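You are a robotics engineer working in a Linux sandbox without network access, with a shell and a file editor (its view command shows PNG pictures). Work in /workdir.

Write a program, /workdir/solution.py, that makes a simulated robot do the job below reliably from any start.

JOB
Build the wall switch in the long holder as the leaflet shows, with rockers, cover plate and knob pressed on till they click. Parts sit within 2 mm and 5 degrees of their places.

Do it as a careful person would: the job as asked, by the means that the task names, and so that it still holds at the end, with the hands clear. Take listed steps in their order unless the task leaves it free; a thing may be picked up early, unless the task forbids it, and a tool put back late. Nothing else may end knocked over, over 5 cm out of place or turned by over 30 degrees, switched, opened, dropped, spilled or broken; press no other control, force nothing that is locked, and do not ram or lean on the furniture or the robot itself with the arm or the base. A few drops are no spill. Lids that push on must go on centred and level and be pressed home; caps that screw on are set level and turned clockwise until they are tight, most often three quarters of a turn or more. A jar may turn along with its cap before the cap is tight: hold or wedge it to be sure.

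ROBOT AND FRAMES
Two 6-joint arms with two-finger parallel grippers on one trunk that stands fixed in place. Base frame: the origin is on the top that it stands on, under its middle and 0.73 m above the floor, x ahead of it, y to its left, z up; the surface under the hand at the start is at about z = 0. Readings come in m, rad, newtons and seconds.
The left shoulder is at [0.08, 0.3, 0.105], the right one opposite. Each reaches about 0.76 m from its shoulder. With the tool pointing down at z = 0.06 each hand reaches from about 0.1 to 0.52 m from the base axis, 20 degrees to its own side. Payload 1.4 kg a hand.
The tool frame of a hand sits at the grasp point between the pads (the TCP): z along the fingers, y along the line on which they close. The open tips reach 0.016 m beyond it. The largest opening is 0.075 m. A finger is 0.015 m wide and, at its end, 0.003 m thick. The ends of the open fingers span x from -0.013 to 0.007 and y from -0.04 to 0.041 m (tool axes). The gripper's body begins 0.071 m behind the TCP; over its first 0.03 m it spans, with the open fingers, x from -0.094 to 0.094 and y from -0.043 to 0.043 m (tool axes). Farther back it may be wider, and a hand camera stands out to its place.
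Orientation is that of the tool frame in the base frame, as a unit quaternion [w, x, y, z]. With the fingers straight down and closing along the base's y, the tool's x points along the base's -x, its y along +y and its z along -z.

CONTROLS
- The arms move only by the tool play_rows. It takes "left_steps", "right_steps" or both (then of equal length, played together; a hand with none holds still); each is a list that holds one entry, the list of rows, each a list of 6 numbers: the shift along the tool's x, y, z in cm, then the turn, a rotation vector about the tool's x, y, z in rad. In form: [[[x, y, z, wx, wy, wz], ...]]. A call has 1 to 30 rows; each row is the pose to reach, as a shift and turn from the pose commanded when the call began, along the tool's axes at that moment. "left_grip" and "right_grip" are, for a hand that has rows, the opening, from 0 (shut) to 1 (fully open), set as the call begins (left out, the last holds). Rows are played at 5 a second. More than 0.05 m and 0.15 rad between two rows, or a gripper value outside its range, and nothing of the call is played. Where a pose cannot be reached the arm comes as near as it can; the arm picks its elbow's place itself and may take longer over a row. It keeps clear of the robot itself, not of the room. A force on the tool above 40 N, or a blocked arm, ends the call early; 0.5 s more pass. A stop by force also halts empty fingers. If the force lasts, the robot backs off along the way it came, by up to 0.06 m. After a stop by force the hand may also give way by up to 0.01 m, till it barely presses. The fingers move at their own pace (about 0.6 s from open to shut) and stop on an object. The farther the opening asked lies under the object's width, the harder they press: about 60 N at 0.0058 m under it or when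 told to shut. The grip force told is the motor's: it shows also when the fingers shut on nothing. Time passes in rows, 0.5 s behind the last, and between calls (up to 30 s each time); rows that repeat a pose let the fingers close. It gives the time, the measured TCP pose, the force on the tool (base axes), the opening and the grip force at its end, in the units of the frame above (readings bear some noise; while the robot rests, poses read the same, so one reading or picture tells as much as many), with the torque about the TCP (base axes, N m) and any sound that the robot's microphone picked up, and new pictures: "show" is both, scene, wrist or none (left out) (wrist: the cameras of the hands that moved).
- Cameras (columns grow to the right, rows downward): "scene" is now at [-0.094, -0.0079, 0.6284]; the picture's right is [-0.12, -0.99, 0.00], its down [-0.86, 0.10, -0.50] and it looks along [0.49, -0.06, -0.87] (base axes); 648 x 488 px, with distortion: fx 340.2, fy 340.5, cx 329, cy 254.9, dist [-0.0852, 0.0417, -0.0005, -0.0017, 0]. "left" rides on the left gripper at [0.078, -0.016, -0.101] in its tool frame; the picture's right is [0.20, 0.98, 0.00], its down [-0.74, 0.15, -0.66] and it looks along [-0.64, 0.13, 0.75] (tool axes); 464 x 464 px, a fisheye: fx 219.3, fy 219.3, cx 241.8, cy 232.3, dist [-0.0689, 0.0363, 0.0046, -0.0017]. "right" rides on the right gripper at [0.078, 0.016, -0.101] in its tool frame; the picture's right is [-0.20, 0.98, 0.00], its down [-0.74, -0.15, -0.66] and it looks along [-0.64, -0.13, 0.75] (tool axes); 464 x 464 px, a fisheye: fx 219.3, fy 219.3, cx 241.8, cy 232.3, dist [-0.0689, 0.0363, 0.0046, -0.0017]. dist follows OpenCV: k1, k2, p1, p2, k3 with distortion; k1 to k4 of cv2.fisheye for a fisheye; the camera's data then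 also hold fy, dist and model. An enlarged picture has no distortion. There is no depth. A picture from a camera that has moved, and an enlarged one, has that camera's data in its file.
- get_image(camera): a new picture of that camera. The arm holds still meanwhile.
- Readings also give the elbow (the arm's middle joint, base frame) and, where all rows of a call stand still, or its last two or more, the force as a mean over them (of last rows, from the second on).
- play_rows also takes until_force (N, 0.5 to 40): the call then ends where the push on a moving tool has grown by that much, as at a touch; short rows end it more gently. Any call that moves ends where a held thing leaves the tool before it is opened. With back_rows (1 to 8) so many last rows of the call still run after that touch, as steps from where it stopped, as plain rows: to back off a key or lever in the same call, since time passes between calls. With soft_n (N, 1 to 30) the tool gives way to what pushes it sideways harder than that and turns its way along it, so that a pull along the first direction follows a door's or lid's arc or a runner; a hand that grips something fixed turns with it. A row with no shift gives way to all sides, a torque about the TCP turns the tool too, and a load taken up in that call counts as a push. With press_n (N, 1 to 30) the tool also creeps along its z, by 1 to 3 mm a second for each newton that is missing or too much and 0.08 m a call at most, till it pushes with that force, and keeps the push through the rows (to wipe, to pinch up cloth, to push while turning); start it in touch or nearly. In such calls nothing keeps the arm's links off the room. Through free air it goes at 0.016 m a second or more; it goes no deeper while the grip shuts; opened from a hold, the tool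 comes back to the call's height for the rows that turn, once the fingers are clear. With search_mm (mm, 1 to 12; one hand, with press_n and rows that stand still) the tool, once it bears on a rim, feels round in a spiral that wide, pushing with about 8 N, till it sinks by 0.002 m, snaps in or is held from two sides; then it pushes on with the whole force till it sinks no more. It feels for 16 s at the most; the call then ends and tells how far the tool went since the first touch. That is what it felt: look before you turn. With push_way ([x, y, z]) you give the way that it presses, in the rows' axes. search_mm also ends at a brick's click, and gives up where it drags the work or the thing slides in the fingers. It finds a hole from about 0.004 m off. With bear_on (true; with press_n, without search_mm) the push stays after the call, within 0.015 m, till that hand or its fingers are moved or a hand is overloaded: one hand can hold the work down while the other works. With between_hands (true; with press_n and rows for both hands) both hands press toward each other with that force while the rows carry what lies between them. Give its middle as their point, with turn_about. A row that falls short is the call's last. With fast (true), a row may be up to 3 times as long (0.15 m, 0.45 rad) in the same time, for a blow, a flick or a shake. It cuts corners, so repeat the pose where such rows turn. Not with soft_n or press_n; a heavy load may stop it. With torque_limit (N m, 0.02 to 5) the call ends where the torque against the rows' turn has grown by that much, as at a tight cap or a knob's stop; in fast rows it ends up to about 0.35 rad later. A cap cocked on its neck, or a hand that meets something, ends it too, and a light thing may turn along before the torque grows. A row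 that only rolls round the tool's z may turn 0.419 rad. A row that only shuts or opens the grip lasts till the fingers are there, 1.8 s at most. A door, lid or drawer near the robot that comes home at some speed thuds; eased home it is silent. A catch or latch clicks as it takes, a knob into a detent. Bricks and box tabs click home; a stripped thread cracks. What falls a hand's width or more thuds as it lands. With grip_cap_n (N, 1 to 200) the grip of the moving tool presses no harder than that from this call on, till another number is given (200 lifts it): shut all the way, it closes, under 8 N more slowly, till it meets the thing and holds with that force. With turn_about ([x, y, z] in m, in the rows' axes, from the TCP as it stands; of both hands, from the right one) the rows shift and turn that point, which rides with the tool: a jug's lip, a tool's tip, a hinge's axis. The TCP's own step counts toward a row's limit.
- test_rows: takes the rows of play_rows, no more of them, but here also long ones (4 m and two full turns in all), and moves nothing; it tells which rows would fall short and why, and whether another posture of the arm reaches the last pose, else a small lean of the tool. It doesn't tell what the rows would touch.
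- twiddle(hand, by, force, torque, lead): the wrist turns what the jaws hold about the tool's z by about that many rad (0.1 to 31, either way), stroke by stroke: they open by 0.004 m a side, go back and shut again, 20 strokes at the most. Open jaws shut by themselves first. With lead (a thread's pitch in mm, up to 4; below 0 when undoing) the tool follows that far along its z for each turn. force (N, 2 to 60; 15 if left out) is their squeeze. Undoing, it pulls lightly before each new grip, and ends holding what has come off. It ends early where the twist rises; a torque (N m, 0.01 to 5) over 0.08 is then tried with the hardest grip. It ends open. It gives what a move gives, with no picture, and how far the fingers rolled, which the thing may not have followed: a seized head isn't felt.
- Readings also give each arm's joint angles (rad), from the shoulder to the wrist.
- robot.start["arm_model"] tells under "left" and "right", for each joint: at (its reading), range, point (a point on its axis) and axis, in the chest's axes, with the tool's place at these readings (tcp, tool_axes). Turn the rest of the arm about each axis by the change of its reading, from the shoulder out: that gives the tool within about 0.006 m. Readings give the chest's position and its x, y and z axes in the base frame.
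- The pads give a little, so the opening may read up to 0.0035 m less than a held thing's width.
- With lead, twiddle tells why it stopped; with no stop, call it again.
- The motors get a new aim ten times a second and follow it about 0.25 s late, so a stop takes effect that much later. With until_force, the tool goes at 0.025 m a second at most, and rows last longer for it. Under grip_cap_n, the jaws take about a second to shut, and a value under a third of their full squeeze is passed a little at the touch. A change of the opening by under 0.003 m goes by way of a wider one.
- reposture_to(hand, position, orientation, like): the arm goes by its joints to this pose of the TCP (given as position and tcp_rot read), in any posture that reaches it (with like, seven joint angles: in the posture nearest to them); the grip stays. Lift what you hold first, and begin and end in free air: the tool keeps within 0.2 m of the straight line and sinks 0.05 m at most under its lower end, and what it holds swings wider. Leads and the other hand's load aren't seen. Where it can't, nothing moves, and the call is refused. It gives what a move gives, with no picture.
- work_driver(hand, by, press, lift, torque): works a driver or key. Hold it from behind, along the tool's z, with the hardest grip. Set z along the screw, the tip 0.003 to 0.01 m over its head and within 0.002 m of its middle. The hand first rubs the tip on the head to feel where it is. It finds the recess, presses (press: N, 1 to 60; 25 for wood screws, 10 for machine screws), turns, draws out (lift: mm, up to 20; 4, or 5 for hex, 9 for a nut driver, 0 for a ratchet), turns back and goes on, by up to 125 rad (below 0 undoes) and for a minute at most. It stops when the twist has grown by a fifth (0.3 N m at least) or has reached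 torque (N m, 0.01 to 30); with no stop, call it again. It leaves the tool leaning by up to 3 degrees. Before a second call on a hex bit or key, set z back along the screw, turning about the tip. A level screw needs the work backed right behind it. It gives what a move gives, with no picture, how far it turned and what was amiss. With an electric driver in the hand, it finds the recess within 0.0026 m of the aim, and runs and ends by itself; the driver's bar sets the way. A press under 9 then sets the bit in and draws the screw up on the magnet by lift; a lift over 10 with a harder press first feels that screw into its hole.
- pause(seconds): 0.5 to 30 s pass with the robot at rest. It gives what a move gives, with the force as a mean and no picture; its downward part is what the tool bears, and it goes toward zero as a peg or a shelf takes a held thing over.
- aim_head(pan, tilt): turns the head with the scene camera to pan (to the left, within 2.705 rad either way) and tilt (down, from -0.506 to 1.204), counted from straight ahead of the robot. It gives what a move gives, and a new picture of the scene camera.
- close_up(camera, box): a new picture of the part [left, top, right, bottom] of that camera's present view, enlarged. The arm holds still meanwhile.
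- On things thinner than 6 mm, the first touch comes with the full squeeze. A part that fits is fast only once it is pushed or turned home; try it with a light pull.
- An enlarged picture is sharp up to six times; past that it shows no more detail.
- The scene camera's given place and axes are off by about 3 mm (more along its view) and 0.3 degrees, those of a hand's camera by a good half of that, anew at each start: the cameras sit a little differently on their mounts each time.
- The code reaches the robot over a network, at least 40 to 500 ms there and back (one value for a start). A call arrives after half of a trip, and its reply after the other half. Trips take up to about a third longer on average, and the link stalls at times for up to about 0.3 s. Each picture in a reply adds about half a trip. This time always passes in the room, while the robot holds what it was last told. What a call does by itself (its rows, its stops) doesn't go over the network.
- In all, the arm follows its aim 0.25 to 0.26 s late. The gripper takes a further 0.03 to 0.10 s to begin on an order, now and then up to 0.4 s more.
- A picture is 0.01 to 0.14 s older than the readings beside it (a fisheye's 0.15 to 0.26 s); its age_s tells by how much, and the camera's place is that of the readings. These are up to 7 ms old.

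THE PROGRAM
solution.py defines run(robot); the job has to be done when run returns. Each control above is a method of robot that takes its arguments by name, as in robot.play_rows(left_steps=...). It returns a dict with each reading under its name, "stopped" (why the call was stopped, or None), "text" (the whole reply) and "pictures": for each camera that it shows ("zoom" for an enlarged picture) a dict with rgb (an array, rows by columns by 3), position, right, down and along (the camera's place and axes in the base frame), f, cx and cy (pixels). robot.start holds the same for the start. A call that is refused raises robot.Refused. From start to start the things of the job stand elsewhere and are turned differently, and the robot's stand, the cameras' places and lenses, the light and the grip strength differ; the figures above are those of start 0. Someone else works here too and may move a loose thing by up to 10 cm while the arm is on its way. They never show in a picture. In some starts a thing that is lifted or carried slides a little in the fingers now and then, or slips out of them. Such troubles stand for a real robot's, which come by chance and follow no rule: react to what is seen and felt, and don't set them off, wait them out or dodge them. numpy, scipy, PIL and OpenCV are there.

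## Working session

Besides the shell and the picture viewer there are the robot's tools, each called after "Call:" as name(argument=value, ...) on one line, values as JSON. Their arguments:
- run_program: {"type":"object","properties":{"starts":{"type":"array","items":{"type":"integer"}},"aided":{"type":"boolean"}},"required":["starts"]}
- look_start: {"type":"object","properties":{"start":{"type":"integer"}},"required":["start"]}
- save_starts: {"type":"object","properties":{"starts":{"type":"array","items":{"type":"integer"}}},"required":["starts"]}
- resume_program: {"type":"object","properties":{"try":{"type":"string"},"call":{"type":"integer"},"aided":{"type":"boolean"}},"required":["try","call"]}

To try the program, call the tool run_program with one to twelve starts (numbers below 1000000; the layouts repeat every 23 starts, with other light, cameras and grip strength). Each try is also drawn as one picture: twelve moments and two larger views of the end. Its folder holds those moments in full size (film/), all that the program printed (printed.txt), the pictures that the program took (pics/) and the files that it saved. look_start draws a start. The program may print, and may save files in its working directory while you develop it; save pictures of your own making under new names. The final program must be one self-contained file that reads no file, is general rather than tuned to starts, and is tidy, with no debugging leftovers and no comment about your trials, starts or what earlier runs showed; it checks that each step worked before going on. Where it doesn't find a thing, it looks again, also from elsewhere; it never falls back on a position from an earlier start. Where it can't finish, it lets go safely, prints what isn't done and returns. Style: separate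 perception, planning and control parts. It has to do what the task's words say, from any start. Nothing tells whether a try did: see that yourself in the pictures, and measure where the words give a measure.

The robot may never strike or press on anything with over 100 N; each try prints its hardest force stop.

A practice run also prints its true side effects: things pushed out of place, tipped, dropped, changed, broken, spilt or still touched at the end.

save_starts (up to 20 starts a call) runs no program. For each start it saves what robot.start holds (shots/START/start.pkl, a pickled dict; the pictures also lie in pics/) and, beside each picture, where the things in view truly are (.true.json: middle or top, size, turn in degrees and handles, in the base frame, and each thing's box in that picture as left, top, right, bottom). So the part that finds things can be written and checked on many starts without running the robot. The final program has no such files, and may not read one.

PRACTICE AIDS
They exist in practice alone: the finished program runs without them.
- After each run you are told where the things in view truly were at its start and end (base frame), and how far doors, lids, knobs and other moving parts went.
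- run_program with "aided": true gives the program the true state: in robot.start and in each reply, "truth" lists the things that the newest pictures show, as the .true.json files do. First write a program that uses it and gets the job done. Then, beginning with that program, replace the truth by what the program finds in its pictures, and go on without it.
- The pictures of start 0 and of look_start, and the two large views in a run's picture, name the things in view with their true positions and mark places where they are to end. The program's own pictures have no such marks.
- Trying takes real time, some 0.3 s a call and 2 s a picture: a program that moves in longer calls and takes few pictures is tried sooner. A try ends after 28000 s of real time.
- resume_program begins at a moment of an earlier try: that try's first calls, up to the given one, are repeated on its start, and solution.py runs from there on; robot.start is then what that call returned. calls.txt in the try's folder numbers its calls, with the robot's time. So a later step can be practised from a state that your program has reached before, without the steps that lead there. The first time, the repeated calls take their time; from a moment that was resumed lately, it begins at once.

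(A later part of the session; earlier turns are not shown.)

```bash
cd /workdir && cat src/00_head.py src/10_geometry.py src/20_shape.py src/25_kit.py src/27_hand.py
```

```text
"""Builds the wall switch in its holder, in the order that the leaflet shows.

The file has five parts: geometry, the kit's shapes, perception, planning and control.
Every part is located by fitting its edges to camera pictures.  The arms' own readings
are a few degrees off, so each hand is steered by what its camera sees.
Lengths are in metres unless a name or a docstring says millimetres; angles are in radians.
"""
import heapq
import itertools
from dataclasses import dataclass, field

import cv2
import numpy as np
from scipy import fft
from scipy.spatial import ConvexHull
from scipy.spatial.transform import Rotation

MM = 0.001
DEG = np.pi / 180
UP = np.array([0.0, 0.0, 1.0])
HANDS = ("left", "right")
# ======================================================================================
# Geometry
# ======================================================================================

def rigid(turn=(0, 0, 0), shift=(0, 0, 0)):
    """A 4 x 4 pose from a rotation (vector or matrix) and a position."""
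    turn = np.asarray(turn, float)
    pose = np.eye(4)
    pose[:3, :3] = turn if turn.ndim == 2 else cv2.Rodrigues(turn)[0]
    pose[:3, 3] = shift
    return pose


def flat(x=0.0, y=0.0, z=0.0, yaw=0.0):
    """A level pose."""
    return rigid((0, 0, yaw), (x, y, z))


def inverse(pose):
    return rigid(pose[:3, :3].T, -pose[:3, :3].T @ pose[:3, 3])


def carry(pose, points):
    """Points given in a pose's axes, in the axes that the pose is given in."""
    return np.asarray(points, float) @ pose[:3, :3].T + pose[:3, 3]


def turn_of(pose):
    return Rotation.from_matrix(pose[:3, :3]).as_rotvec()


def offset_of(pose):
    """Shift and rotation vector of a pose, as six numbers."""
    return np.concatenate([pose[:3, 3], turn_of(pose)])


def nudged(pose, offset):
    """A pose moved by six numbers along and about its own axes."""
    return pose @ rigid(offset[3:], offset[:3])


def raised(pose, height):
    return flat(z=height) @ pose


def yaw_of(pose):
    return np.arctan2(pose[1, 0], pose[0, 0])


def tilt_of(pose):
    return np.arccos(np.clip(pose[2, 2], -1, 1))


def apart(first, second):
    """Level distance between two poses."""
    return np.linalg.norm(first[:2, 3] - second[:2, 3])


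def wrapped(angle, period=2 * np.pi):
    return (angle + period / 2) % period - period / 2


def unit(vectors):
    vectors = np.asarray(vectors, float)
    return vectors / (np.linalg.norm(vectors, axis=-1, keepdims=True) + 1e-12)


def steps_between(first, last, length, angle):
    """Evenly spaced poses after the first up to the last, no farther apart than given."""
    turn = turn_of(inverse(first) @ last)
    shift = last[:3, 3] - first[:3, 3]
    count = max(1, int(np.ceil(max(np.linalg.norm(shift) / length, np.linalg.norm(turn) / angle))))
    return [rigid(first[:3, :3] @ rigid(turn * k / count)[:3, :3], first[:3, 3] + shift * k / count)
            for k in range(1, count + 1)]


def box_corners(low, high):
    return np.array(list(itertools.product(*zip(low, high))), float)


class Solid:
    """A convex body, kept as its corners and its bounding planes."""

    def __init__(self, corners, planes=None):
        self.corners = np.asarray(corners, float)
        if planes is None:
            planes = np.unique(ConvexHull(self.corners).equations.round(7), axis=0)
        self.planes = planes

    def moved(self, pose):
        return Solid(carry(pose, self.corners), self.planes @ inverse(pose))

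    def distance(self, points):
        """A lower bound of each point's distance from the body; negative inside it."""
        return (points @ self.planes[:, :3].T + self.planes[:, 3]).max(axis=-1)

    def hides(self, eye, points, margin=0.0):
        """Which of the points the body, grown by a margin, hides from the eye."""
        at_eye = self.planes[:, :3] @ eye + self.planes[:, 3] - margin
        rate = (points - eye) @ self.planes[:, :3].T
        crossing = -at_eye / np.where(np.abs(rate) < 1e-12, 1e-12, rate)
        enter = np.where(rate <= -1e-12, crossing, 0.0).max(axis=1)
        leave = np.where(rate > -1e-12, crossing, 1.0).min(axis=1)
        return np.maximum(enter, 0.0) < np.minimum(leave, 1.0)
# ======================================================================================
# The kit's shapes
# ======================================================================================

class Shape:
    """A thing's edges as sample points, and the solids that it fills.  Drawn in millimetres.

    A sample has a place, a direction, the normals of the two faces that meet there, the
    radius that rounds them off, a weight and, inside a pocket, the mouth it is seen through.
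    """

    NO_MOUTH = (0, 0, 0, 0, 0)

    def __init__(self, pitch):
        self.pitch = pitch
        self.rows = []
        self.solids = []
        self._table = None

    def sample(self, place, direction, first, second, radius=0.0, weight=1.0, mouth=NO_MOUTH):
        first, second = unit(first), unit(second)
        axis = np.asarray(place, float) - radius * (first + second) / (1 + first @ second)
        self.rows.append([*axis * MM, *unit(direction), *first, *second, radius * MM, weight,
                          *np.multiply(mouth, MM)])

    def line(self, start, end, first=UP, second=UP, **style):
        start, end = np.asarray(start, float), np.asarray(end, float)
        count = self.count(np.linalg.norm(end - start))
        for share in (np.arange(count) + 0.5) / count:
            self.sample(start + share * (end - start), end - start, first, second, **style)
        return self

    def count(self, length):
        return max(1, int(round(length / self.pitch)))

    def outline(self, size, z, middle=(0, 0), trim=0.5, face=1, wall=0, **style):
        """Four sides of a level rectangle; face: up or down; wall: outward, inward or none."""
        for axis, sign in itertools.product((0, 1), (-1, 1)):
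            out, along = sign * np.eye(3)[axis], np.eye(3)[1 - axis]
            centre = np.array([*middle, z]) + out * size[axis] / 2
            half = along * (size[1 - axis] / 2 - trim)
            first = face * UP if face else wall * out
            self.line(centre - half, centre + half, first, wall * out if wall else first, **style)
        return self

    def circle(self, diameter, z, middle=(0, 0), face=1, wall=0, arc=(0, 2 * np.pi), **style):
        count = self.count((arc[1] - arc[0]) * diameter / 2)
        for angle in arc[0] + (arc[1] - arc[0]) * (np.arange(count) + 0.5) / count:
            out = np.array([np.cos(angle), np.sin(angle), 0.0])
            self.sample(np.array([*middle, z]) + out * diameter / 2, np.cross(UP, out),
                        face * UP, wall * out if wall else face * UP, **style)
        return self

    def posts(self, size, low, high, corner):
        """The four upright, rounded edges of a block."""
        for sx, sy in itertools.product((-1, 1), repeat=2):
            x, y = sx * size[0] / 2, sy * size[1] / 2
            self.line((x, y, low + 0.5), (x, y, high - 0.5), (sx, 0, 0), (0, sy, 0), radius=corner)
        return self

    def fill(self, size, low, high):
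        corners = box_corners((-size[0] / 2, -size[1] / 2, low), (size[0] / 2, size[1] / 2, high))
        self.solids.append(Solid(corners * MM))
        return self

    def block(self, size, height, corner, bevel):
        self.outline(size, height, trim=corner, wall=1, radius=bevel)
        self.outline(size, 0, trim=corner, face=-1, wall=1, radius=bevel, weight=0.5)
        return self.posts(size, 0, height, corner)

    def pocket(self, size, top, floor, middle=(0, 0), bevel=0.0, floor_weight=0.3):
        mouth = (*middle, top, size[0] / 2, size[1] / 2)
        self.outline(size, top, middle, trim=1.0, wall=-1, radius=bevel)
        return self.outline(size, floor, middle, trim=1.0, face=0, wall=-1, weight=floor_weight, mouth=mouth)

    @property
    def table(self):
        if self._table is None:
            self._table = np.array(self.rows)
        return self._table

    def seen_from(self, eye):
        """Places, directions and weights of the samples; the weight is 0 where one can't be seen."""
        table = self.table
        axis, direction, first, second = (table[:, k:k + 3] for k in (0, 3, 6, 9))
        radius, weight, mouth = table[:, 12], table[:, 13], table[:, 14:]
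        ray = unit(eye - axis)
        facing = ((first * ray).sum(1) > 0.02).astype(int) + ((second * ray).sum(1) > 0.02)
        crest = unit(first + second)
        rim = unit(np.cross(direction, ray))
        rim *= np.sign((rim * crest).sum(1))[:, None]
        places = axis + radius[:, None] * np.where(facing[:, None] == 2, crest, rim)
        soft = (facing == 2) & (radius > 0.9 * MM)
        at_mouth = places + ray * ((mouth[:, 2] - places[:, 2]) / np.maximum(ray[:, 2], 1e-3))[:, None]
        sunk = (mouth[:, 3] > 0) & (np.abs(at_mouth[:, :2] - mouth[:, :2]) > mouth[:, 3:]).any(1)
        slant = np.linalg.norm(np.cross(direction, ray), axis=1)
        return places, direction, weight * slant * ((facing > 0) & ~soft & ~sunk)


class Group:
    """Several shapes at fixed poses, seen as one; they may hide each other."""

    def __init__(self, members):
        self.members = list(members)
        self.owned = [[solid.moved(pose) for solid in shape.solids] for shape, pose, _ in self.members]
        self.solids = [solid for solids in self.owned for solid in solids]

    def seen_from(self, eye):
        parts = []
        for index, (shape, pose, trust) in enumerate(self.members):
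            places, directions, weights = shape.seen_from(carry(inverse(pose), eye))
            places, weights = carry(pose, places), weights * trust
            for other, solids in enumerate(self.owned):
                for solid in solids if other != index else ():
                    weights = weights * ~solid.hides(eye, places, 0.1 * MM)
            parts.append((places, directions @ pose[:3, :3].T, weights))
        return tuple(np.concatenate(column) for column in zip(*parts))
BAY_PITCH = 25.0


def holder_shape():
    size, top = (174.9, 95.1), 15.7
    shape = Shape(2.5).block(size, top, 5.6, 0.2).fill(size, 0, top - 5)
    shape.pocket((127.3, 54.9), top, 11.5)
    for sx, sy in itertools.product((-1, 1), repeat=2):
        shape.circle(6.8, top + 0.5, (sx * 79.6, sy * 40.6), weight=0.5)
    front = (0, -1, 0)
    label = [(x, -47.6, z) for x, z in ((-40.1, 3.2), (40.1, 3.2), (40.1, 11.9), (-40.1, 11.9))]
    for start, end in zip(label, label[1:] + label[:1]):
        shape.line(start, end, front, front, weight=0.5)
    return shape


def frame_shape():
    shape = Shape(2.0).block((126, 54), 12, 3.3, 0.2).fill((126, 54), 0, 12)
    for bay in range(4):
        shape.pocket((22.75, 40.75), 12, 3, ((bay - 1.5) * BAY_PITCH, 0), floor_weight=0.15)
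    for side in (-1, 1):
        shape.circle(4.2, 12, (side * 56, 0))
    return shape


def body_shape():
    shape = Shape(1.0).block((22, 40), 19, 1.5, 0.4).fill((22, 40), 0, 19)
    return shape.pocket((13.8, 28.8), 19, 14, bevel=0.45)


def dimmer_shape():
    shape = Shape(1.0).block((22, 40), 19, 1.5, 0.4).fill((22, 40), 0, 19).fill((6, 6), 19, 29)
    return shape.posts((5.9, 5.9), 19, 27.5, 2.95).circle(5.9, 28.8, wall=1, radius=1.4, weight=0.5)


def slider_shape():
    shape = Shape(0.8).block((12.9, 28), 10.4, 0.8, 0.25).fill((13, 28), 0, 10.6)
    shape.outline((6.9, 26.1), 10.5)
    for side in (-1, 1):
        shape.circle(4.9, 11, (0, side * 8.45), weight=0.5)
    return shape


def rocker_shape():
    size, half_x, half_y, crest, dip = (23.2, 40), 11.3, 19.75, 12.45, 9.25
    shape = Shape(1.0).posts(size, 0, 8, 1.0).fill(size, 0, 12)
    shape.outline(size, 0, trim=1, face=-1, wall=1, radius=0.4, weight=0.5)
    shape.line((-half_x, 0, dip), (half_x, 0, dip), weight=0.6)
    for sy in (-1, 1):
        slope = (0, sy * (dip - crest), half_y)
        shape.line((-half_x, sy * half_y, crest), (half_x, sy * half_y, crest), slope, (0, sy, 0), radius=0.2)
        for sx in (-1, 1):
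            shape.line((sx * half_x, 0, dip), (sx * half_x, sy * half_y, crest), slope, (sx, 0, 0), radius=0.2)
    return shape


def cover_shape():
    shape = Shape(2.0).block((140, 60), 7.5, 5.3, 0.6).fill((140, 60), 0, 7.5)
    return shape.pocket((100.1, 41.9), 7.5, 0.3, bevel=0.4)


def knob_shape():
    shape = Shape(0.8).posts((21, 21), 0, 11, 10.5).fill((20, 20), 0, 15)
    shape.circle(21.2, 12.0, wall=1, radius=1.0).circle(15.0, 15.3)
    return shape.circle(20.7, 0, face=-1, wall=1, radius=0.3, weight=0.7)


def leaflet_shape():
    """The leaning board with its grid of steps; the origin is the middle of its lower edge."""
    lean = rigid((60 * DEG, 0, 0), (0, 0, 3))
    face = lean[:3, 2]
    shape = Shape(8.0)
    upright = [((x, 0), (x, 302)) for x in (-210, 210)] + [((x, 9), (x, 271)) for x in (-201, -67, 67, 201)]
    level = [((-210, y), (210, y)) for y in (0, 302)] + [((-201, y), (201, y)) for y in (95.5, 183, 271)]
    for start, end in upright + level:
        shape.line(carry(lean, (*start, 0)), carry(lean, (*end, 0)), face, face)
    profile = ((-3, 0), (-3, 6), (148, 266), (156, 266), (190, 0))
    shape.solids.append(Solid(np.array([(x, y, z) for x in (-210, 210) for y, z in profile]) * MM))
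    return shape


@dataclass(frozen=True, eq=False)
class Kind:
    """A kind of part.  Its origin is the middle of its underside and it is gripped across its y."""
    name: str
    shape: Shape
    size_mm: tuple
    face_mm: float          # height of the top face
    patch_mm: tuple         # (x from, x to, y from, y to): where, mirrored, the top shows its colour
    tips_mm: float = 0.0    # how high above its underside the fingertips end
    entry_mm: float = 0.0   # how far above its seat it first meets what guides it
    clicks: bool = False
    round: bool = False

    @property
    def size(self):
        return np.array(self.size_mm) * MM

    @property
    def radius(self):
        return np.hypot(*self.size[:2]) / 2

    @property
    def corners(self):
        return box_corners(self.size * (-0.5, -0.5, 0), self.size * (0.5, 0.5, 1))


HOLDER = Kind("holder", holder_shape(), (175, 95, 16), 15.7, (0, 70, 32, 44))
FRAME = Kind("switch frame", frame_shape(), (126, 54, 12), 12, (0, 58, 22, 25.5), 5.5, 4.5)
BODY = Kind("switch body", body_shape(), (22, 40, 19), 19, (0, 9, 16, 18.5), 10.5, 9)
DIMMER = Kind("dimmer module", dimmer_shape(), (22, 40, 29), 19, (0, 9, 10, 18), 10.5, 9)
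SLIDER = Kind("contact slider", slider_shape(), (13, 28, 11), 10.4, (0, 2, 0, 4.5), 4.0, 5)
RED_ROCKER = Kind("red rocker", rocker_shape(), (23.2, 40, 12.4), 11, (0, 9, 3, 17), 3.0, 5.5, True)
WHITE_ROCKER = Kind("white rocker", RED_ROCKER.shape, (23.2, 40, 12.4), 11, (0, 9, 3, 17), 3.0, 5.5, True)
COVER = Kind("cover plate", cover_shape(), (140, 60, 7.5), 7.5, (53, 66, 0, 26), 1.3, 22, True)
KNOB = Kind("dimmer knob", knob_shape(), (21, 20.5, 15.3), 14, (0, 3, 0, 3), 4.5, 9, True, True)
LEAFLET = leaflet_shape()
TIP = 16 * MM
WIDEST = 75 * MM
FINGER_FRONT = 7.3
# Along a finger, in millimetres of the tool's axes: z, x of its slanted back, its thickness.
FINGER_PROFILE = ((16, -5, 2.6), (0, -20, 6.5), (-25, -40, 15), (-43, -60, 24), (-56, -94, 30), (-72, -94, 30))


def finger_sections(opening, side):
    """The four corners of each cross-section of one finger, in the tool's axes."""
    return np.array([[(x, side * (opening / MM / 2 + out), z) for x in (FINGER_FRONT, back) for out in (0, thick)]
                     for z, back, thick in FINGER_PROFILE]) * MM


FINGER_SOLIDS = {side: [Solid(finger_sections(0, side)[rows].reshape(-1, 3)) for rows in ([0, 1], [1, 2, 3], [3, 4, 5])]
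                 for side in (-1, 1)}
PALM = Solid(box_corners((-94, -55, -110), (10, 55, -66)) * MM)


def hand_solids(opening):
    return [PALM] + [solid.moved(flat(y=side * opening / 2))
                     for side, solids in FINGER_SOLIDS.items() for solid in solids]


def fingers_shape(opening):
    """The fingers' outline as the hand's own camera sees it, in the tool's axes."""
    shape = Shape(0.6)
    front, end = (1, 0, 0), (0, 0, 1)
    for side in (-1, 1):
        def at(x, out, z):
            return x, side * (opening / MM / 2 + out), z
        inner = (0, -side, 0)
        shape.line(at(FINGER_FRONT, 0.5, 16), at(FINGER_FRONT, 2.0, 16), front, end, radius=1.5, weight=4)
        shape.line(at(FINGER_FRONT, 3.13, 14), at(FINGER_FRONT, 5.59, 0), front, (0, side, 0))
        shape.line(at(FINGER_FRONT, 6.46, -8), at(FINGER_FRONT, 11.66, -22), front, (0, side, 0.3), weight=0.5)
        shape.line(at(5, 0.23, 16), at(-3, 0.24, 16), end, inner)
        shape.line(at(-8, 0.24, 13), at(-26, 0.77, -7), (-1, 0, 1), inner, weight=0.5)
    return shape
```

```bash
cd /workdir && cat src/30_view.py src/40_detect.py
```

```text
# ======================================================================================
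# Perception
# ======================================================================================

class View:
    """One picture with its lens and the camera's pose."""

    def __init__(self, picture):
        self.rgb = np.ascontiguousarray(picture["rgb"])
        self.height, self.width = self.rgb.shape[:2]
        left, _, right = np.linalg.svd(np.array([picture[k] for k in ("right", "down", "along")], float).T)
        self.pose = rigid(left @ right, picture["position"])
        self.focal = np.array([picture["f"], picture.get("fy", picture["f"])], float)
        self.centre = np.array([picture["cx"], picture["cy"]], float)
        self.model = picture.get("model")
        self.dist = picture.get("dist")
        self.tone = cv2.GaussianBlur(self.rgb.astype(np.float32), (0, 0), 0.7)

    def pixels(self, points):
        """Where points given in the camera's axes show."""
        points = np.asarray(points, float)
        side, depth = points[..., :2], points[..., 2:]
        if self.model == "fisheye":
            angle = np.arctan2(np.linalg.norm(side, axis=-1, keepdims=True), depth)
            bend = sum(k * np.minimum(angle, 1.5) ** (2 * n + 2) for n, k in enumerate(self.dist))
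            plane = unit(side) * angle * (1 + bend)
        else:
            plane = side / np.maximum(depth, 1e-3)
            if self.dist is not None:
                k1, k2, p1, p2, k3 = self.dist
                x, y = plane[..., :1], plane[..., 1:]
                r2 = np.minimum(x * x + y * y, 4.0)
                plane = plane * (1 + k1 * r2 + k2 * r2 ** 2 + k3 * r2 ** 3) + np.concatenate(
                    [2 * p1 * x * y + p2 * (r2 + 2 * x * x), p1 * (r2 + 2 * y * y) + 2 * p2 * x * y], -1)
        return plane * self.focal + self.centre

    def shows(self, pixels, border=2.0):
        """Which of these pixel positions lie in the picture."""
        size = np.array([self.width - 1, self.height - 1])
        inside = ((pixels >= border) & (pixels <= size - border)).all(axis=-1)
        if self.model == "fisheye":
            inside &= np.linalg.norm(pixels - self.centre, axis=-1) < self.width / 2 - border
        return inside

    @staticmethod
    def lookup(image, pixels):
        """The image's values at a two-dimensional array of pixel positions."""
        return cv2.remap(image, pixels.astype(np.float32), None, cv2.INTER_LINEAR,
                         borderMode=cv2.BORDER_REPLICATE)

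    def edges_across(self, pixels, normals, reach):
        """Offsets and strengths of the edges met along each normal within a reach in pixels."""
        steps = np.arange(-reach - 2, reach + 3)
        line = pixels[:, None] + steps[None, :, None] * normals[:, None]
        aside = 1.5 * (normals[:, ::-1] * (1, -1))[:, None]
        before, on, after = (self.lookup(self.tone, line + k * aside) for k in (-1, 0, 1))
        profile = (before + on + after) / 3
        slope = np.linalg.norm(profile[:, 2:] - profile[:, :-2], axis=2) / 2
        level = profile[:, 2:-2] + 30
        contrast = np.linalg.norm((profile[:, 3:-1] - profile[:, 1:-3]) / level, axis=2) / 2
        askew = np.linalg.norm((after - before)[:, 2:-2] / level, axis=2) / 3
        low, mid, high = slope[:, :-2], slope[:, 1:-1], slope[:, 2:]
        peak = (mid > low) & (mid >= high) & self.shows(line[:, 2:-2], 1.0)
        offsets = steps[2:-2] + 0.5 * (high - low) / np.maximum(2 * mid - low - high, 1e-6) * peak
        return offsets, np.maximum(contrast - 1.2 * askew - 0.006, 0) * peak


@dataclass
class Trace:
    """The samples of a shape that a view shows."""
    index: np.ndarray
    places: np.ndarray
    weights: np.ndarray
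    pixels: np.ndarray
    normals: np.ndarray
    share: float


@dataclass
class Fit:
    """A shape's pose in the camera's axes, how sure it is, and how well the picture bears it out."""
    pose: np.ndarray
    information: np.ndarray
    support: float
    share: float


def trace(view, shape, pose, screens=()):
    """Projects a shape at a pose in the camera's axes; screens are (solid, margin) in those axes."""
    places, directions, weights = shape.seen_from(inverse(pose)[:3, 3])
    index = np.flatnonzero(weights > 0)
    points = carry(pose, places[index])
    pixels = view.pixels(points)
    keep = view.shows(pixels) & (points[:, 2] > 0.01)
    for solid, margin in screens:
        keep &= ~solid.hides(np.zeros(3), points, margin)
    index, points, pixels = index[keep], points[keep], pixels[keep]
    along = unit(view.pixels(points + 0.2 * MM * directions[index] @ pose[:3, :3].T) - pixels)
    return Trace(index, places[index], weights[index], pixels, along[:, ::-1] * (1, -1),
                 weights[index].sum() / max(weights.sum(), 1e-9))


def sensitivity(view, pose, traced):
    """How each sample moves along its normal, in pixels, with the six offsets of the pose."""
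    points = carry(pose, traced.places)
    step = 0.01 * MM
    pull = np.stack([((view.pixels(points + step * axis) - traced.pixels) * traced.normals).sum(1) / step
                     for axis in pose[:3, :3].T], axis=1)
    return np.hstack([pull, np.cross(traced.places, pull)])


def match_edges(view, traced, blur):
    """For each sample the offset to the edge that it most likely belongs to, and the belief in it."""
    offsets, strengths = view.edges_across(traced.pixels, traced.normals, int(2.5 * blur + 1.5))
    likeness = strengths * np.exp(-0.5 * (offsets / blur) ** 2)
    total = likeness.sum(1)
    return (likeness * offsets).sum(1) / (total + 1e-9), total / (total + 0.012)


def fit_shape(view, shape, expected, sureness, start=None, screens=(), blurs=(4, 3, 2, 1.5, 1.2, 1, 1, 1)):
    """Fits a shape's edges to a picture, given an expected pose and that pose's information matrix."""
    pose = expected if start is None else start
    information = np.zeros((6, 6))
    for blur in blurs:
        traced = trace(view, shape, pose, screens)
        if len(traced.index) < 8:
            return Fit(pose, np.zeros((6, 6)), 0.0, 0.0)
        misses, belief = match_edges(view, traced, blur)
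        rates = sensitivity(view, pose, traced)
        weighted = rates * (traced.weights * belief / (2.0 * blur) ** 2)[:, None]
        information = weighted.T @ rates
        drift = offset_of(inverse(expected) @ pose)
        pose = nudged(pose, np.linalg.solve(information + sureness, weighted.T @ misses - sureness @ drift))
    return Fit(pose, information, *support_of(view, shape, pose, screens))


def support_of(view, shape, pose, screens=()):
    """The share of the shape's shown edges that the picture has too, and the share that is shown."""
    traced = trace(view, shape, pose, screens)
    if len(traced.index) < 8:
        return 0.0, 0.0
    offsets, strengths = view.edges_across(traced.pixels, traced.normals, 3)
    slack = np.clip(0.3 * MM * view.focal[0] / np.linalg.norm(carry(pose, traced.places), axis=1), 1.0, 2.5)
    best = (strengths * (np.abs(offsets) < slack[:, None])).max(axis=1)
    return float(np.average(np.minimum(best / 0.012, 1.0), weights=traced.weights)), traced.share


def sureness_of(shift, height, tilt, yaw):
    """The information matrix of a pose with these spreads."""
    return np.diag(1.0 / np.array([shift, shift, height, tilt, tilt, yaw]) ** 2)


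def edge_field(tone, spread=1.0):
    """Edge directions as complex numbers of doubled angle, near 1 in size on a clear edge."""
    gx = cv2.Sobel(tone, cv2.CV_32F, 1, 0, scale=1 / 8) / (tone + 30)
    gy = cv2.Sobel(tone, cv2.CV_32F, 0, 1, scale=1 / 8) / (tone + 30)
    xx, yy, xy = (gx * gx).sum(2), (gy * gy).sum(2), (gx * gy).sum(2)
    energy = xx + yy
    level = 0.5 * energy + 0.5 * cv2.dilate(energy, np.ones((3, 3), np.uint8)) + 0.03 ** 2
    return (cv2.GaussianBlur((xx - yy) / level, (0, 0), spread)
            + 1j * cv2.GaussianBlur(2 * xy / level, (0, 0), spread)).astype(np.complex64)


class Matcher:
    """Slides edge templates over an edge field."""

    def __init__(self, edges, margin):
        self.size = tuple(fft.next_fast_len(n + margin) for n in edges.shape)
        self.spectrum = fft.fft2(edges, self.size)

    def scores(self, pixels, normals, weights):
        """The template's score for each shift, as rows by columns; negative shifts wrap round."""
        template = np.zeros(self.size, np.complex64)
        columns, rows = np.rint(pixels).astype(int).T
        np.add.at(template, (rows % self.size[0], columns % self.size[1]),
                  weights / weights.sum() * (normals[:, 0] + 1j * normals[:, 1]) ** 2)
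        return fft.ifft2(self.spectrum * np.conj(fft.fft2(template))).real


def peaks_of(scores, count, radius, least):
    """(score, row, column) of the best local maxima."""
    scores = np.ascontiguousarray(scores, np.float32)
    tops = (scores >= cv2.dilate(scores, np.ones((2 * radius + 1,) * 2, np.uint8))) & (scores > least)
    return sorted(((scores[r, c], r, c) for r, c in zip(*np.nonzero(tops))), reverse=True)[:count]


def seek_shape(view, shape, expected, sureness, reach, screens=(), variants=((0,) * 6,), tries=3):
    """Fits a shape that may lie up to a reach aside from where it is expected."""
    distance = np.linalg.norm(expected[:3, 3])
    scale = view.focal[0] / distance
    shrink = int(np.clip(round(0.7 * MM * scale), 1, 4))
    span = int(reach * scale / shrink) + 1
    tone = cv2.resize(view.tone, None, fx=1 / shrink, fy=1 / shrink, interpolation=cv2.INTER_AREA)
    matcher = Matcher(edge_field(tone), 2 * span)
    shifts = np.arange(-span, span + 1)
    guesses = []
    for variant in variants:
        pose = nudged(expected, variant)
        traced = trace(view, shape, pose, screens)
        if len(traced.index) < 8:
            continue
        scores = matcher.scores((traced.pixels + 0.5) / shrink - 0.5, traced.normals, traced.weights)
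        middle = carry(pose, np.average(traced.places, axis=0, weights=traced.weights))
        rates = np.stack([view.pixels(middle + MM * axis) - view.pixels(middle) for axis in np.eye(3)], 1) / MM
        for score, row, column in peaks_of(scores[np.ix_(shifts, shifts)], 2, 2, 0.02):
            move = np.linalg.pinv(rates) @ (shrink * shifts[[column, row]])
            guesses.append((score, rigid(shift=move) @ pose))
    guesses.sort(key=lambda guess: -guess[0])
    blurs = (1.8 * shrink, 1.5 * shrink, 1.2 * shrink, max(shrink, 1.2), max(0.7 * shrink, 1.2), 1.2, 1, 1, 1)
    fits = [fit_shape(view, shape, expected, sureness, start, screens, blurs)
            for start in [pose for _, pose in guesses[:tries]] + [expected]]
    return max(fits, key=lambda fit: fit.support * min(1.0, fit.share / max(fits[-1].share, 1e-3) + 0.2))
@dataclass
class Sighting:
    """A part found lying on the bench."""
    kind: Kind
    pose: np.ndarray
    support: float


LYING = sureness_of(10 * MM, 0.01 * MM, 0.01 * DEG, 10 * DEG)


def colour_at(view, pose, patch_mm, height_mm):
    """Median colour of a level patch, mirrored into all four quarters of a part posed in the camera's axes."""
    xs, ys = (np.outer((-1, 1), np.linspace(*patch_mm[k:k + 2], 4)).ravel() for k in (0, 2))
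    points = np.array([(x, y, height_mm) for x in xs for y in ys]) * MM
    return np.median(view.lookup(view.tone, view.pixels(carry(pose, points))[None])[0], axis=0) + 4


def colour_fits(view, kind, pose):
    return True


class TopView:
    """A picture redrawn as seen from straight above, in which top faces keep their outlines."""

    HEIGHT = 13 * MM

    def __init__(self, view, middle, half, cell):
        self.view, self.cell = view, cell
        ticks = np.arange(-half, half, cell)
        grid = np.stack(np.meshgrid(middle[0] + ticks, middle[1] + ticks), axis=-1)
        pixels = view.pixels(carry(inverse(view.pose), np.insert(grid, 2, self.HEIGHT, axis=2)))
        shown = view.shows(pixels)
        x, y, width, height = cv2.boundingRect(shown.astype(np.uint8))
        crop = np.s_[y:y + max(height, 2), x:x + max(width, 2)]
        self.grid, self.shown = grid[crop], shown[crop]
        per_cell = cell * view.focal[0] / np.linalg.norm(view.pose[:3, 3] - (*middle[:2], 0))
        tone = view.lookup(cv2.GaussianBlur(view.tone, (0, 0), max(0.3, 0.45 * per_cell)), pixels[crop])
        self.matcher = Matcher(edge_field(tone, 0.8) * self.shown, 24)

    def guesses(self, kind, count, least):
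        """Level poses at which a kind's top face may lie, the likeliest first."""
        eye, face = self.view.pose[:3, 3], kind.face_mm * MM
        places, directions, weights = kind.shape.seen_from(100 * UP)
        top = (weights > 0.2) & (np.abs(places[:, 2] - face) < 3.5 * MM)
        growth = (eye[2] - self.HEIGHT) / (eye[2] - face)
        yaws = [0.0] if kind.round else np.arange(0, np.pi, 2.2 * self.cell / kind.radius)
        rows, columns = self.shown.shape
        best, best_yaw = np.zeros((rows, columns), np.float32), np.zeros((rows, columns))
        for yaw in yaws:
            turn = flat(yaw=yaw)[:2, :2].T
            scores = self.matcher.scores(places[top, :2] @ turn * growth / self.cell,
                                         unit(directions[top, 1::-1] * (1, -1)) @ turn, weights[top])
            better = scores[:rows, :columns] > best
            best[better], best_yaw[better] = scores[:rows, :columns][better], yaw
        return [flat(*(eye[:2] + (self.grid[r, c] - eye[:2]) / growth), 0, best_yaw[r, c])
                for _, r, c in peaks_of(best * self.shown, count, 2, least)]


def find_parts(view, kinds, middle, half, screens=(), least=0.7):
    """The parts of these kinds that a picture shows standing on the bench within a square."""
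    to_camera = inverse(view.pose)
    tops, found = {}, []
    for kind in kinds:
        cell = 2 * MM if kind.radius > 50 * MM else 0.9 * MM
        if cell not in tops:
            tops[cell] = TopView(view, middle, half, cell)
        guesses = [to_camera @ guess for guess in tops[cell].guesses(kind, 24, 0.07)]
        for guess in [guess for guess in guesses if colour_fits(view, kind, guess)][:8]:
            blur = max(1.5, 1.2 * cell * view.focal[0] / np.linalg.norm(guess[:3, 3]))
            fit = fit_shape(view, kind.shape, guess, LYING, screens=screens, blurs=np.geomspace(blur, 0.9, 6))
            if fit.support > least and fit.share > 0.75 and colour_fits(view, kind, fit.pose):
                pose = view.pose @ fit.pose
                found.append(Sighting(kind, flat(*pose[:2, 3], 0, yaw_of(pose)), fit.support * fit.share ** 0.3))
    return distinct(found)


def distinct(sightings):
    """Of sightings that claim the same spot, keeps the best."""
    kept = []
    for sighting in sorted(sightings, key=lambda s: -s.support - 4 * s.kind.radius):
        if not any((np.abs(carry(inverse(a.pose), b.pose[:3, 3])[:2]) < a.kind.size[:2] / 2 + 3 * MM).all()
                   for other in kept for a, b in ((other, sighting), (sighting, other))):
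            kept.append(sighting)
    return kept
```

```bash
cd /workdir && cat src/45_estimate.py src/50_kinematics.py src/55_steps.py src/60_arm.py
```

```text
def transfer(pose):
    """The matrix that restates six small offsets, given in a pose's axes, in the axes it is given in."""
    turn = pose[:3, :3]
    return np.block([[turn, np.cross(pose[:3, 3], turn.T).T], [np.zeros((3, 3)), turn]])


def spread_of(shift, height, tilt, yaw):
    """The covariance of a pose with these spreads."""
    return np.diag(np.array([shift, shift, height, tilt, tilt, yaw]) ** 2)


class ReadingError:
    """A Kalman filter for how far a hand truly lies from where its motors read it.

    Each joint has a lasting offset, one that changes with the posture and one that changes
    with every move; a last shift stands for the scene camera's own error.
    """

    SPREADS = np.concatenate([[0.02, 0.02, 0.03, 0.05, 0.05, 0.05], [0.005, 0.006, 0.008, 0.012, 0.012, 0.012],
                              [0.001, 0.001, 0.001, 0.003, 0.003, 0.004], [0.003, 0.003, 0.002]])
    TRAVELS = np.repeat([np.inf, 1.5, 0.02, np.inf], [6, 6, 6, 3])

    def __init__(self, linkage, angles):
        self.linkage, self.angles = linkage, angles
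        self.state = np.zeros(len(self.SPREADS))
        self.covariance = np.diag(self.SPREADS ** 2)
        shift = self.effect(angles)[:3]
        gain = self.covariance @ shift.T @ np.linalg.inv(shift @ self.covariance @ shift.T + np.eye(3) * 0.007 ** 2)
        self.covariance -= gain @ shift @ self.covariance

    def effect(self, angles):
        rates = self.linkage.rates(angles)
        tool = self.linkage.forward(angles)[0]
        return np.hstack([rates, rates, rates, np.vstack([tool[:3, :3].T, np.zeros((3, 3))])])

    def offset(self, angles):
        """The true tool pose's offset from the read one."""
        return self.effect(angles) @ (self.state * self.fading(angles))

    def fading(self, angles):
        return np.exp(-np.linalg.norm(angles - self.angles) / self.TRAVELS)

    def follow(self, angles):
        fading = self.fading(angles) * np.exp(-0.003 / self.TRAVELS)
        self.state *= fading
        self.covariance = self.covariance * np.outer(fading, fading) + np.diag(self.SPREADS ** 2 * (1 - fading ** 2))
        self.angles = angles

    def spread_at(self, tool_in_thing):
        """How unsure the hand's pose makes a thing's seen pose, in the thing's axes."""
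        effect = transfer(tool_in_thing) @ self.effect(self.angles)
        return effect @ self.covariance @ effect.T

    def correct(self, tool_in_thing, surprise, before, after):
        """Takes in that a thing was seen off by a surprise, whose spread fell from before to after."""
        gain = self.covariance @ (transfer(tool_in_thing) @ self.effect(self.angles)).T @ np.linalg.inv(before)
        self.state -= gain @ surprise
        self.covariance -= gain @ (before - after) @ gain.T
# ======================================================================================
# Planning
# ======================================================================================

def downward(x, y, z, heading):
    """A tool pose with the fingers straight down and the camera's side toward a heading."""
    return flat(x, y, z, heading) @ rigid((np.pi, 0, 0))


class Linkage:
    """An arm's kinematics: a turning foot, three pitch joints, a wrist swing and a roll."""

    JOINTS = [0, 1, 3, 4, 5, 6]

    def __init__(self, model, chest):
        self.rest = np.array(model["at"])[self.JOINTS]
        self.limits = np.array(model["range"])[self.JOINTS]
        self.points = carry(chest, np.array(model["point"])[self.JOINTS])
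        self.axes = unit(np.array(model["axis"])[self.JOINTS]) @ chest[:3, :3].T
        axes = Rotation.from_matrix(np.array(model["tool_axes"])).as_matrix()
        tools = [chest @ rigid(turn, model["tcp"]) for turn in (axes, axes.T)]
        self.tool = max(tools, key=lambda tool: abs(tool[:3, 2] @ self.axes[5]))
        self.foot, shoulder, elbow, knuckle = self.points[:4]
        wrist = self.points[5] + self.axes[5] * ((self.points[4] - self.points[5]) @ self.axes[5])
        self.wrist_in_tool = carry(inverse(self.tool), wrist)
        self.shoulder = np.array([np.linalg.norm((shoulder - self.foot)[:2]), shoulder[2]])
        self.lengths = np.linalg.norm(np.diff([shoulder, elbow, knuckle, wrist], axis=0), axis=1)
        self.side = np.sign(self.axes[0, 2])
        self.zero = np.zeros(6)
        self.zero = self.rest - self.angles_for(self.tool)

    def forward(self, angles):
        """The tool's pose, and a point on and the direction of each joint's axis."""
        motion, points, axes = np.eye(4), [], []
        for point, axis, change in zip(self.points, self.axes, angles - self.rest):
            points.append(carry(motion, point))
            axes.append(motion[:3, :3] @ axis)
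            turn = rigid(axis * change)[:3, :3]
            motion = motion @ rigid(turn, point - turn @ point)
        return motion @ self.tool, np.array(points), np.array(axes)

    def rates(self, angles):
        """How the tool moves, along and about its own axes, with each joint."""
        tool, points, axes = self.forward(angles)
        return np.vstack([(np.cross(axes, tool[:3, 3] - points) @ tool[:3, :3]).T, (axes @ tool[:3, :3]).T])

    def angles_for(self, tool):
        """The elbow-up joint angles for a tool pose, or None where the arm is too short."""
        wrist = carry(tool, self.wrist_in_tool)
        out = wrist - self.foot
        bearing = np.arctan2(out[1], out[0])
        x_axis, _, z_axis = (flat(yaw=-bearing) @ tool)[:3, :3].T
        pitch = np.pi + np.arctan2(-z_axis[0], -z_axis[2])
        swing_axis = np.array([np.cos(pitch), 0, -np.sin(pitch)])
        roll = np.arctan2(np.linalg.det([swing_axis, x_axis, z_axis]), swing_axis @ x_axis)
        upper, fore, neck = self.lengths
        span = (np.hypot(*out[:2]), wrist[2]) - self.shoulder - neck * np.array([np.sin(pitch), np.cos(pitch)])
        cosine = (span @ span - upper ** 2 - fore ** 2) / (2 * upper * fore)
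        if abs(cosine) > 1:
            return None
        bend = np.arccos(cosine)
        lean = np.arctan2(*span) - np.arctan2(fore * np.sin(bend), upper + fore * cosine)
        return self.zero + (self.side * bearing, lean, bend, pitch - lean - bend,
                            -self.side * np.arcsin(z_axis[1]), self.side * roll)

    def slack(self, tool):
        """How far the tightest joint stays from its end, or the elbow from straight; negative if beyond."""
        angles = self.angles_for(tool)
        if angles is None:
            return -1.0
        return min((angles - self.limits[:, 0]).min(), (self.limits[:, 1] - angles).min(),
                   0.5 * (angles[2] - self.zero[2] - 0.2))
@dataclass(eq=False)
class Seat:
    """One step of the leaflet: a kind of part, and its place on the part that takes it."""
    kind: Kind
    base: "Seat | None"
    x_mm: float
    z_mm: float
    pose: "np.ndarray | None" = None     # where the part sits, once it is in

    @property
    def place(self):
        return self.base.pose @ flat(self.x_mm * MM, 0, self.z_mm * MM)


def leaflet_steps(holder_pose):
    """The holder and then the thirteen parts in the leaflet's order; x runs right as seen from the label."""
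    holder = Seat(HOLDER, None, 0, 0, holder_pose)
    frame = Seat(FRAME, holder, 0, 11.5)
    modules = [Seat(kind, frame, (bay - 1.5) * BAY_PITCH, 3) for bay, kind in enumerate((BODY, BODY, BODY, DIMMER))]
    sliders = [Seat(SLIDER, body, 0, 14) for body in modules[:3]]
    rockers = [Seat(kind, slider, 0, 5) for kind, slider in zip((RED_ROCKER, WHITE_ROCKER, WHITE_ROCKER), sliders)]
    return [holder, frame, *modules, *sliders, *rockers, Seat(COVER, frame, 0, 12), Seat(KNOB, modules[3], 0, 20)]


def grasp_of(kind, turn, lean=0.0):
    """The tool's pose in a part's axes: turned about the upright, leaning toward the camera's side."""
    tips = kind.tips_mm * MM + 6 * MM * abs(np.sin(lean))
    return downward(0, 0, tips, turn) @ rigid((0, -lean, 0)) @ rigid(shift=(0, 0, -TIP))
# ======================================================================================
# Control
# ======================================================================================

class Setback(Exception):
    """A step did not work out and may be tried again."""


class Rig:
    """The robot's latest readings and its cameras."""

    def __init__(self, robot):
        self.robot = robot
        self.readings = robot.start
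        self.lenses = {name: View(picture) for name, picture in robot.start["pictures"].items()}
        self.clicks = 0

    def act(self, control, **arguments):
        self.readings = getattr(self.robot, control)(**arguments)
        self.clicks += "click" in self.readings["text"]
        return self.readings

    def picture(self, camera):
        self.lenses[camera] = View(self.robot.get_image(camera=camera)["pictures"][camera])
        return self.lenses[camera]

    def close_up(self, camera, points):
        """An enlarged picture round points given in the camera's axes; None if they are out of view."""
        lens = self.lenses[camera]
        pixels = np.clip(lens.pixels(points), 0, (lens.width, lens.height))
        low, high = np.floor(pixels.min(axis=0)), np.ceil(pixels.max(axis=0))
        if (high - low).min() < 16:
            return None
        return View(self.robot.close_up(camera=camera, box=[int(n) for n in (*low, *high)])["pictures"]["zoom"])


class Arm:
    """One arm, moved in true poses: its readings corrected by what its camera has seen."""

    SHAKE = (0.008, -0.0065, 0.005, -0.004, 0.003, -0.002, 0.001)

    def __init__(self, rig, side):
        self.rig, self.side = rig, side
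        start = rig.robot.start
        chest = rigid(np.array(start["chest axes"]).T, start["chest position"])
        self.linkage = Linkage(start["arm_model"][side], chest)
        self.error = ReadingError(self.linkage, self.angles)
        self.command = self.read_pose
        self.mount = inverse(self.read_pose) @ rig.lenses[side].pose

    def reading(self, name):
        return self.rig.readings[f"{self.side}_{name}"]

    @property
    def angles(self):
        return np.array(self.reading("joint angles"))[Linkage.JOINTS]

    @property
    def opening(self):
        return self.reading("grip_width")

    @property
    def read_pose(self):
        w, x, y, z = self.reading("tcp_rot")
        return rigid(Rotation.from_quat([x, y, z, w]).as_matrix(), self.reading("position"))

    @property
    def tool(self):
        return nudged(self.read_pose, self.error.offset(self.angles))

    @property
    def camera(self):
        return self.tool @ self.mount

    def as_read(self, tool):
        """What the motors will read when the tool truly has this pose."""
        read = nudged(tool, -self.error.offset(self.angles))
        angles = self.linkage.angles_for(read)
        offset = self.error.offset(self.angles if angles is None else angles)
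        return tool @ inverse(nudged(np.eye(4), offset))

    def play(self, poses, opening=None, **options):
        """Plays one row for each of these read poses; False if the robot stopped before the last."""
        if opening is not None:
            options[f"{self.side}_grip"] = float(np.clip(opening / WIDEST, 0, 1))
        for first in range(0, len(poses), 30):
            batch = poses[first:first + 30]
            rows = [(offset_of(inverse(self.command) @ pose) * (100, 100, 100, 1, 1, 1)).tolist() for pose in batch]
            reply = self.rig.act("play_rows", **{f"{self.side}_steps": [rows]}, **options)
            self.error.follow(self.angles)
            self.command = self.read_pose if reply["stopped"] else batch[-1]
            if reply["stopped"]:
                return False
        return True

    def move(self, *tools, stride=40 * MM, settle=False, **options):
        """Moves through free air by way of true tool poses; a fading shake at the end beats the friction."""
        poses = [self.command]
        for tool in tools:
            poses += steps_between(poses[-1], self.as_read(tool), stride, 0.14)
        goal = poses[-1]
        angles = self.linkage.angles_for(goal)
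        if settle and angles is not None:
            sway = self.linkage.rates(angles) @ (0.7, 1, -1, 1, 1, 1)
            poses[-1:] = [nudged(goal, sway * size) for size in self.SHAKE]
        if not self.play(poses[1:] + [goal], **options):
            raise Setback(f"the {self.side} arm was stopped: {self.rig.readings['stopped']}")
        self.command = nudged(goal, (0.5 if settle else 0.3) * offset_of(inverse(goal) @ self.read_pose))

    def grip(self, opening, **options):
        self.play([self.command] * 2, opening, **options)

    def screens(self, margin=1.0 * MM):
        """What of the hand stands in its camera's way."""
        return [(solid.moved(inverse(self.mount)), margin) for solid in hand_solids(self.opening)]

    def close_up(self, point, radius):
        """An enlarged picture of a ball round a true point."""
        middle = carry(inverse(self.camera), point)
        view = self.rig.close_up(self.side, middle + radius * np.vstack([np.eye(3), -np.eye(3)]))
        if view is None:
            raise Setback(f"the {self.side} camera does not look that way")
        view.pose = self.camera
        return view

    def find_fingers(self):
        """Measures where the camera sits relative to the fingertips."""
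        view = self.close_up(carry(self.tool, (0, 0, 5 * MM)), 50 * MM)
        sureness = sureness_of(3 * MM, 3 * MM, 0.15 * DEG, 0.15 * DEG)
        fit = seek_shape(view, fingers_shape(self.opening), inverse(self.mount), sureness, 6 * MM)
        if fit.support > 0.85:
            self.mount = inverse(fit.pose)
        return fit.support > 0.85

    def sight(self, view, shape, pose, spread, screens=(), least=0.7):
        """Finds a resting thing in a picture and corrects the hand's pose by it.

        Returns the thing's pose, moved by its share of the mismatch, or None if it is not there.
        """
        tool_in_thing = inverse(pose) @ self.tool
        before = self.error.spread_at(tool_in_thing) + spread
        expected = inverse(self.camera) @ pose
        shift, yaw = np.sqrt(np.trace(before[:3, :3])), np.sqrt(before[5, 5])
        variants = [(0, 0, z, 0, 0, turn) for z in ((0, -4 * MM, 4 * MM) if before[2, 2] > (3 * MM) ** 2 else (0,))
                    for turn in ((0, -3.5 * DEG, 3.5 * DEG) if yaw > 1.5 * DEG else (0,))]
        fit = seek_shape(view, shape, expected, np.linalg.inv(before), 2 * MM + 2.5 * shift,
                         [*self.screens(), *screens], variants)
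        if fit.support < least:
            return None
        surprise = offset_of(inverse(expected) @ fit.pose)
        self.error.correct(tool_in_thing, surprise, before, np.linalg.inv(np.linalg.inv(before) + fit.information))
        view.pose = self.camera
        return nudged(pose, spread @ np.linalg.solve(before, surprise))
```

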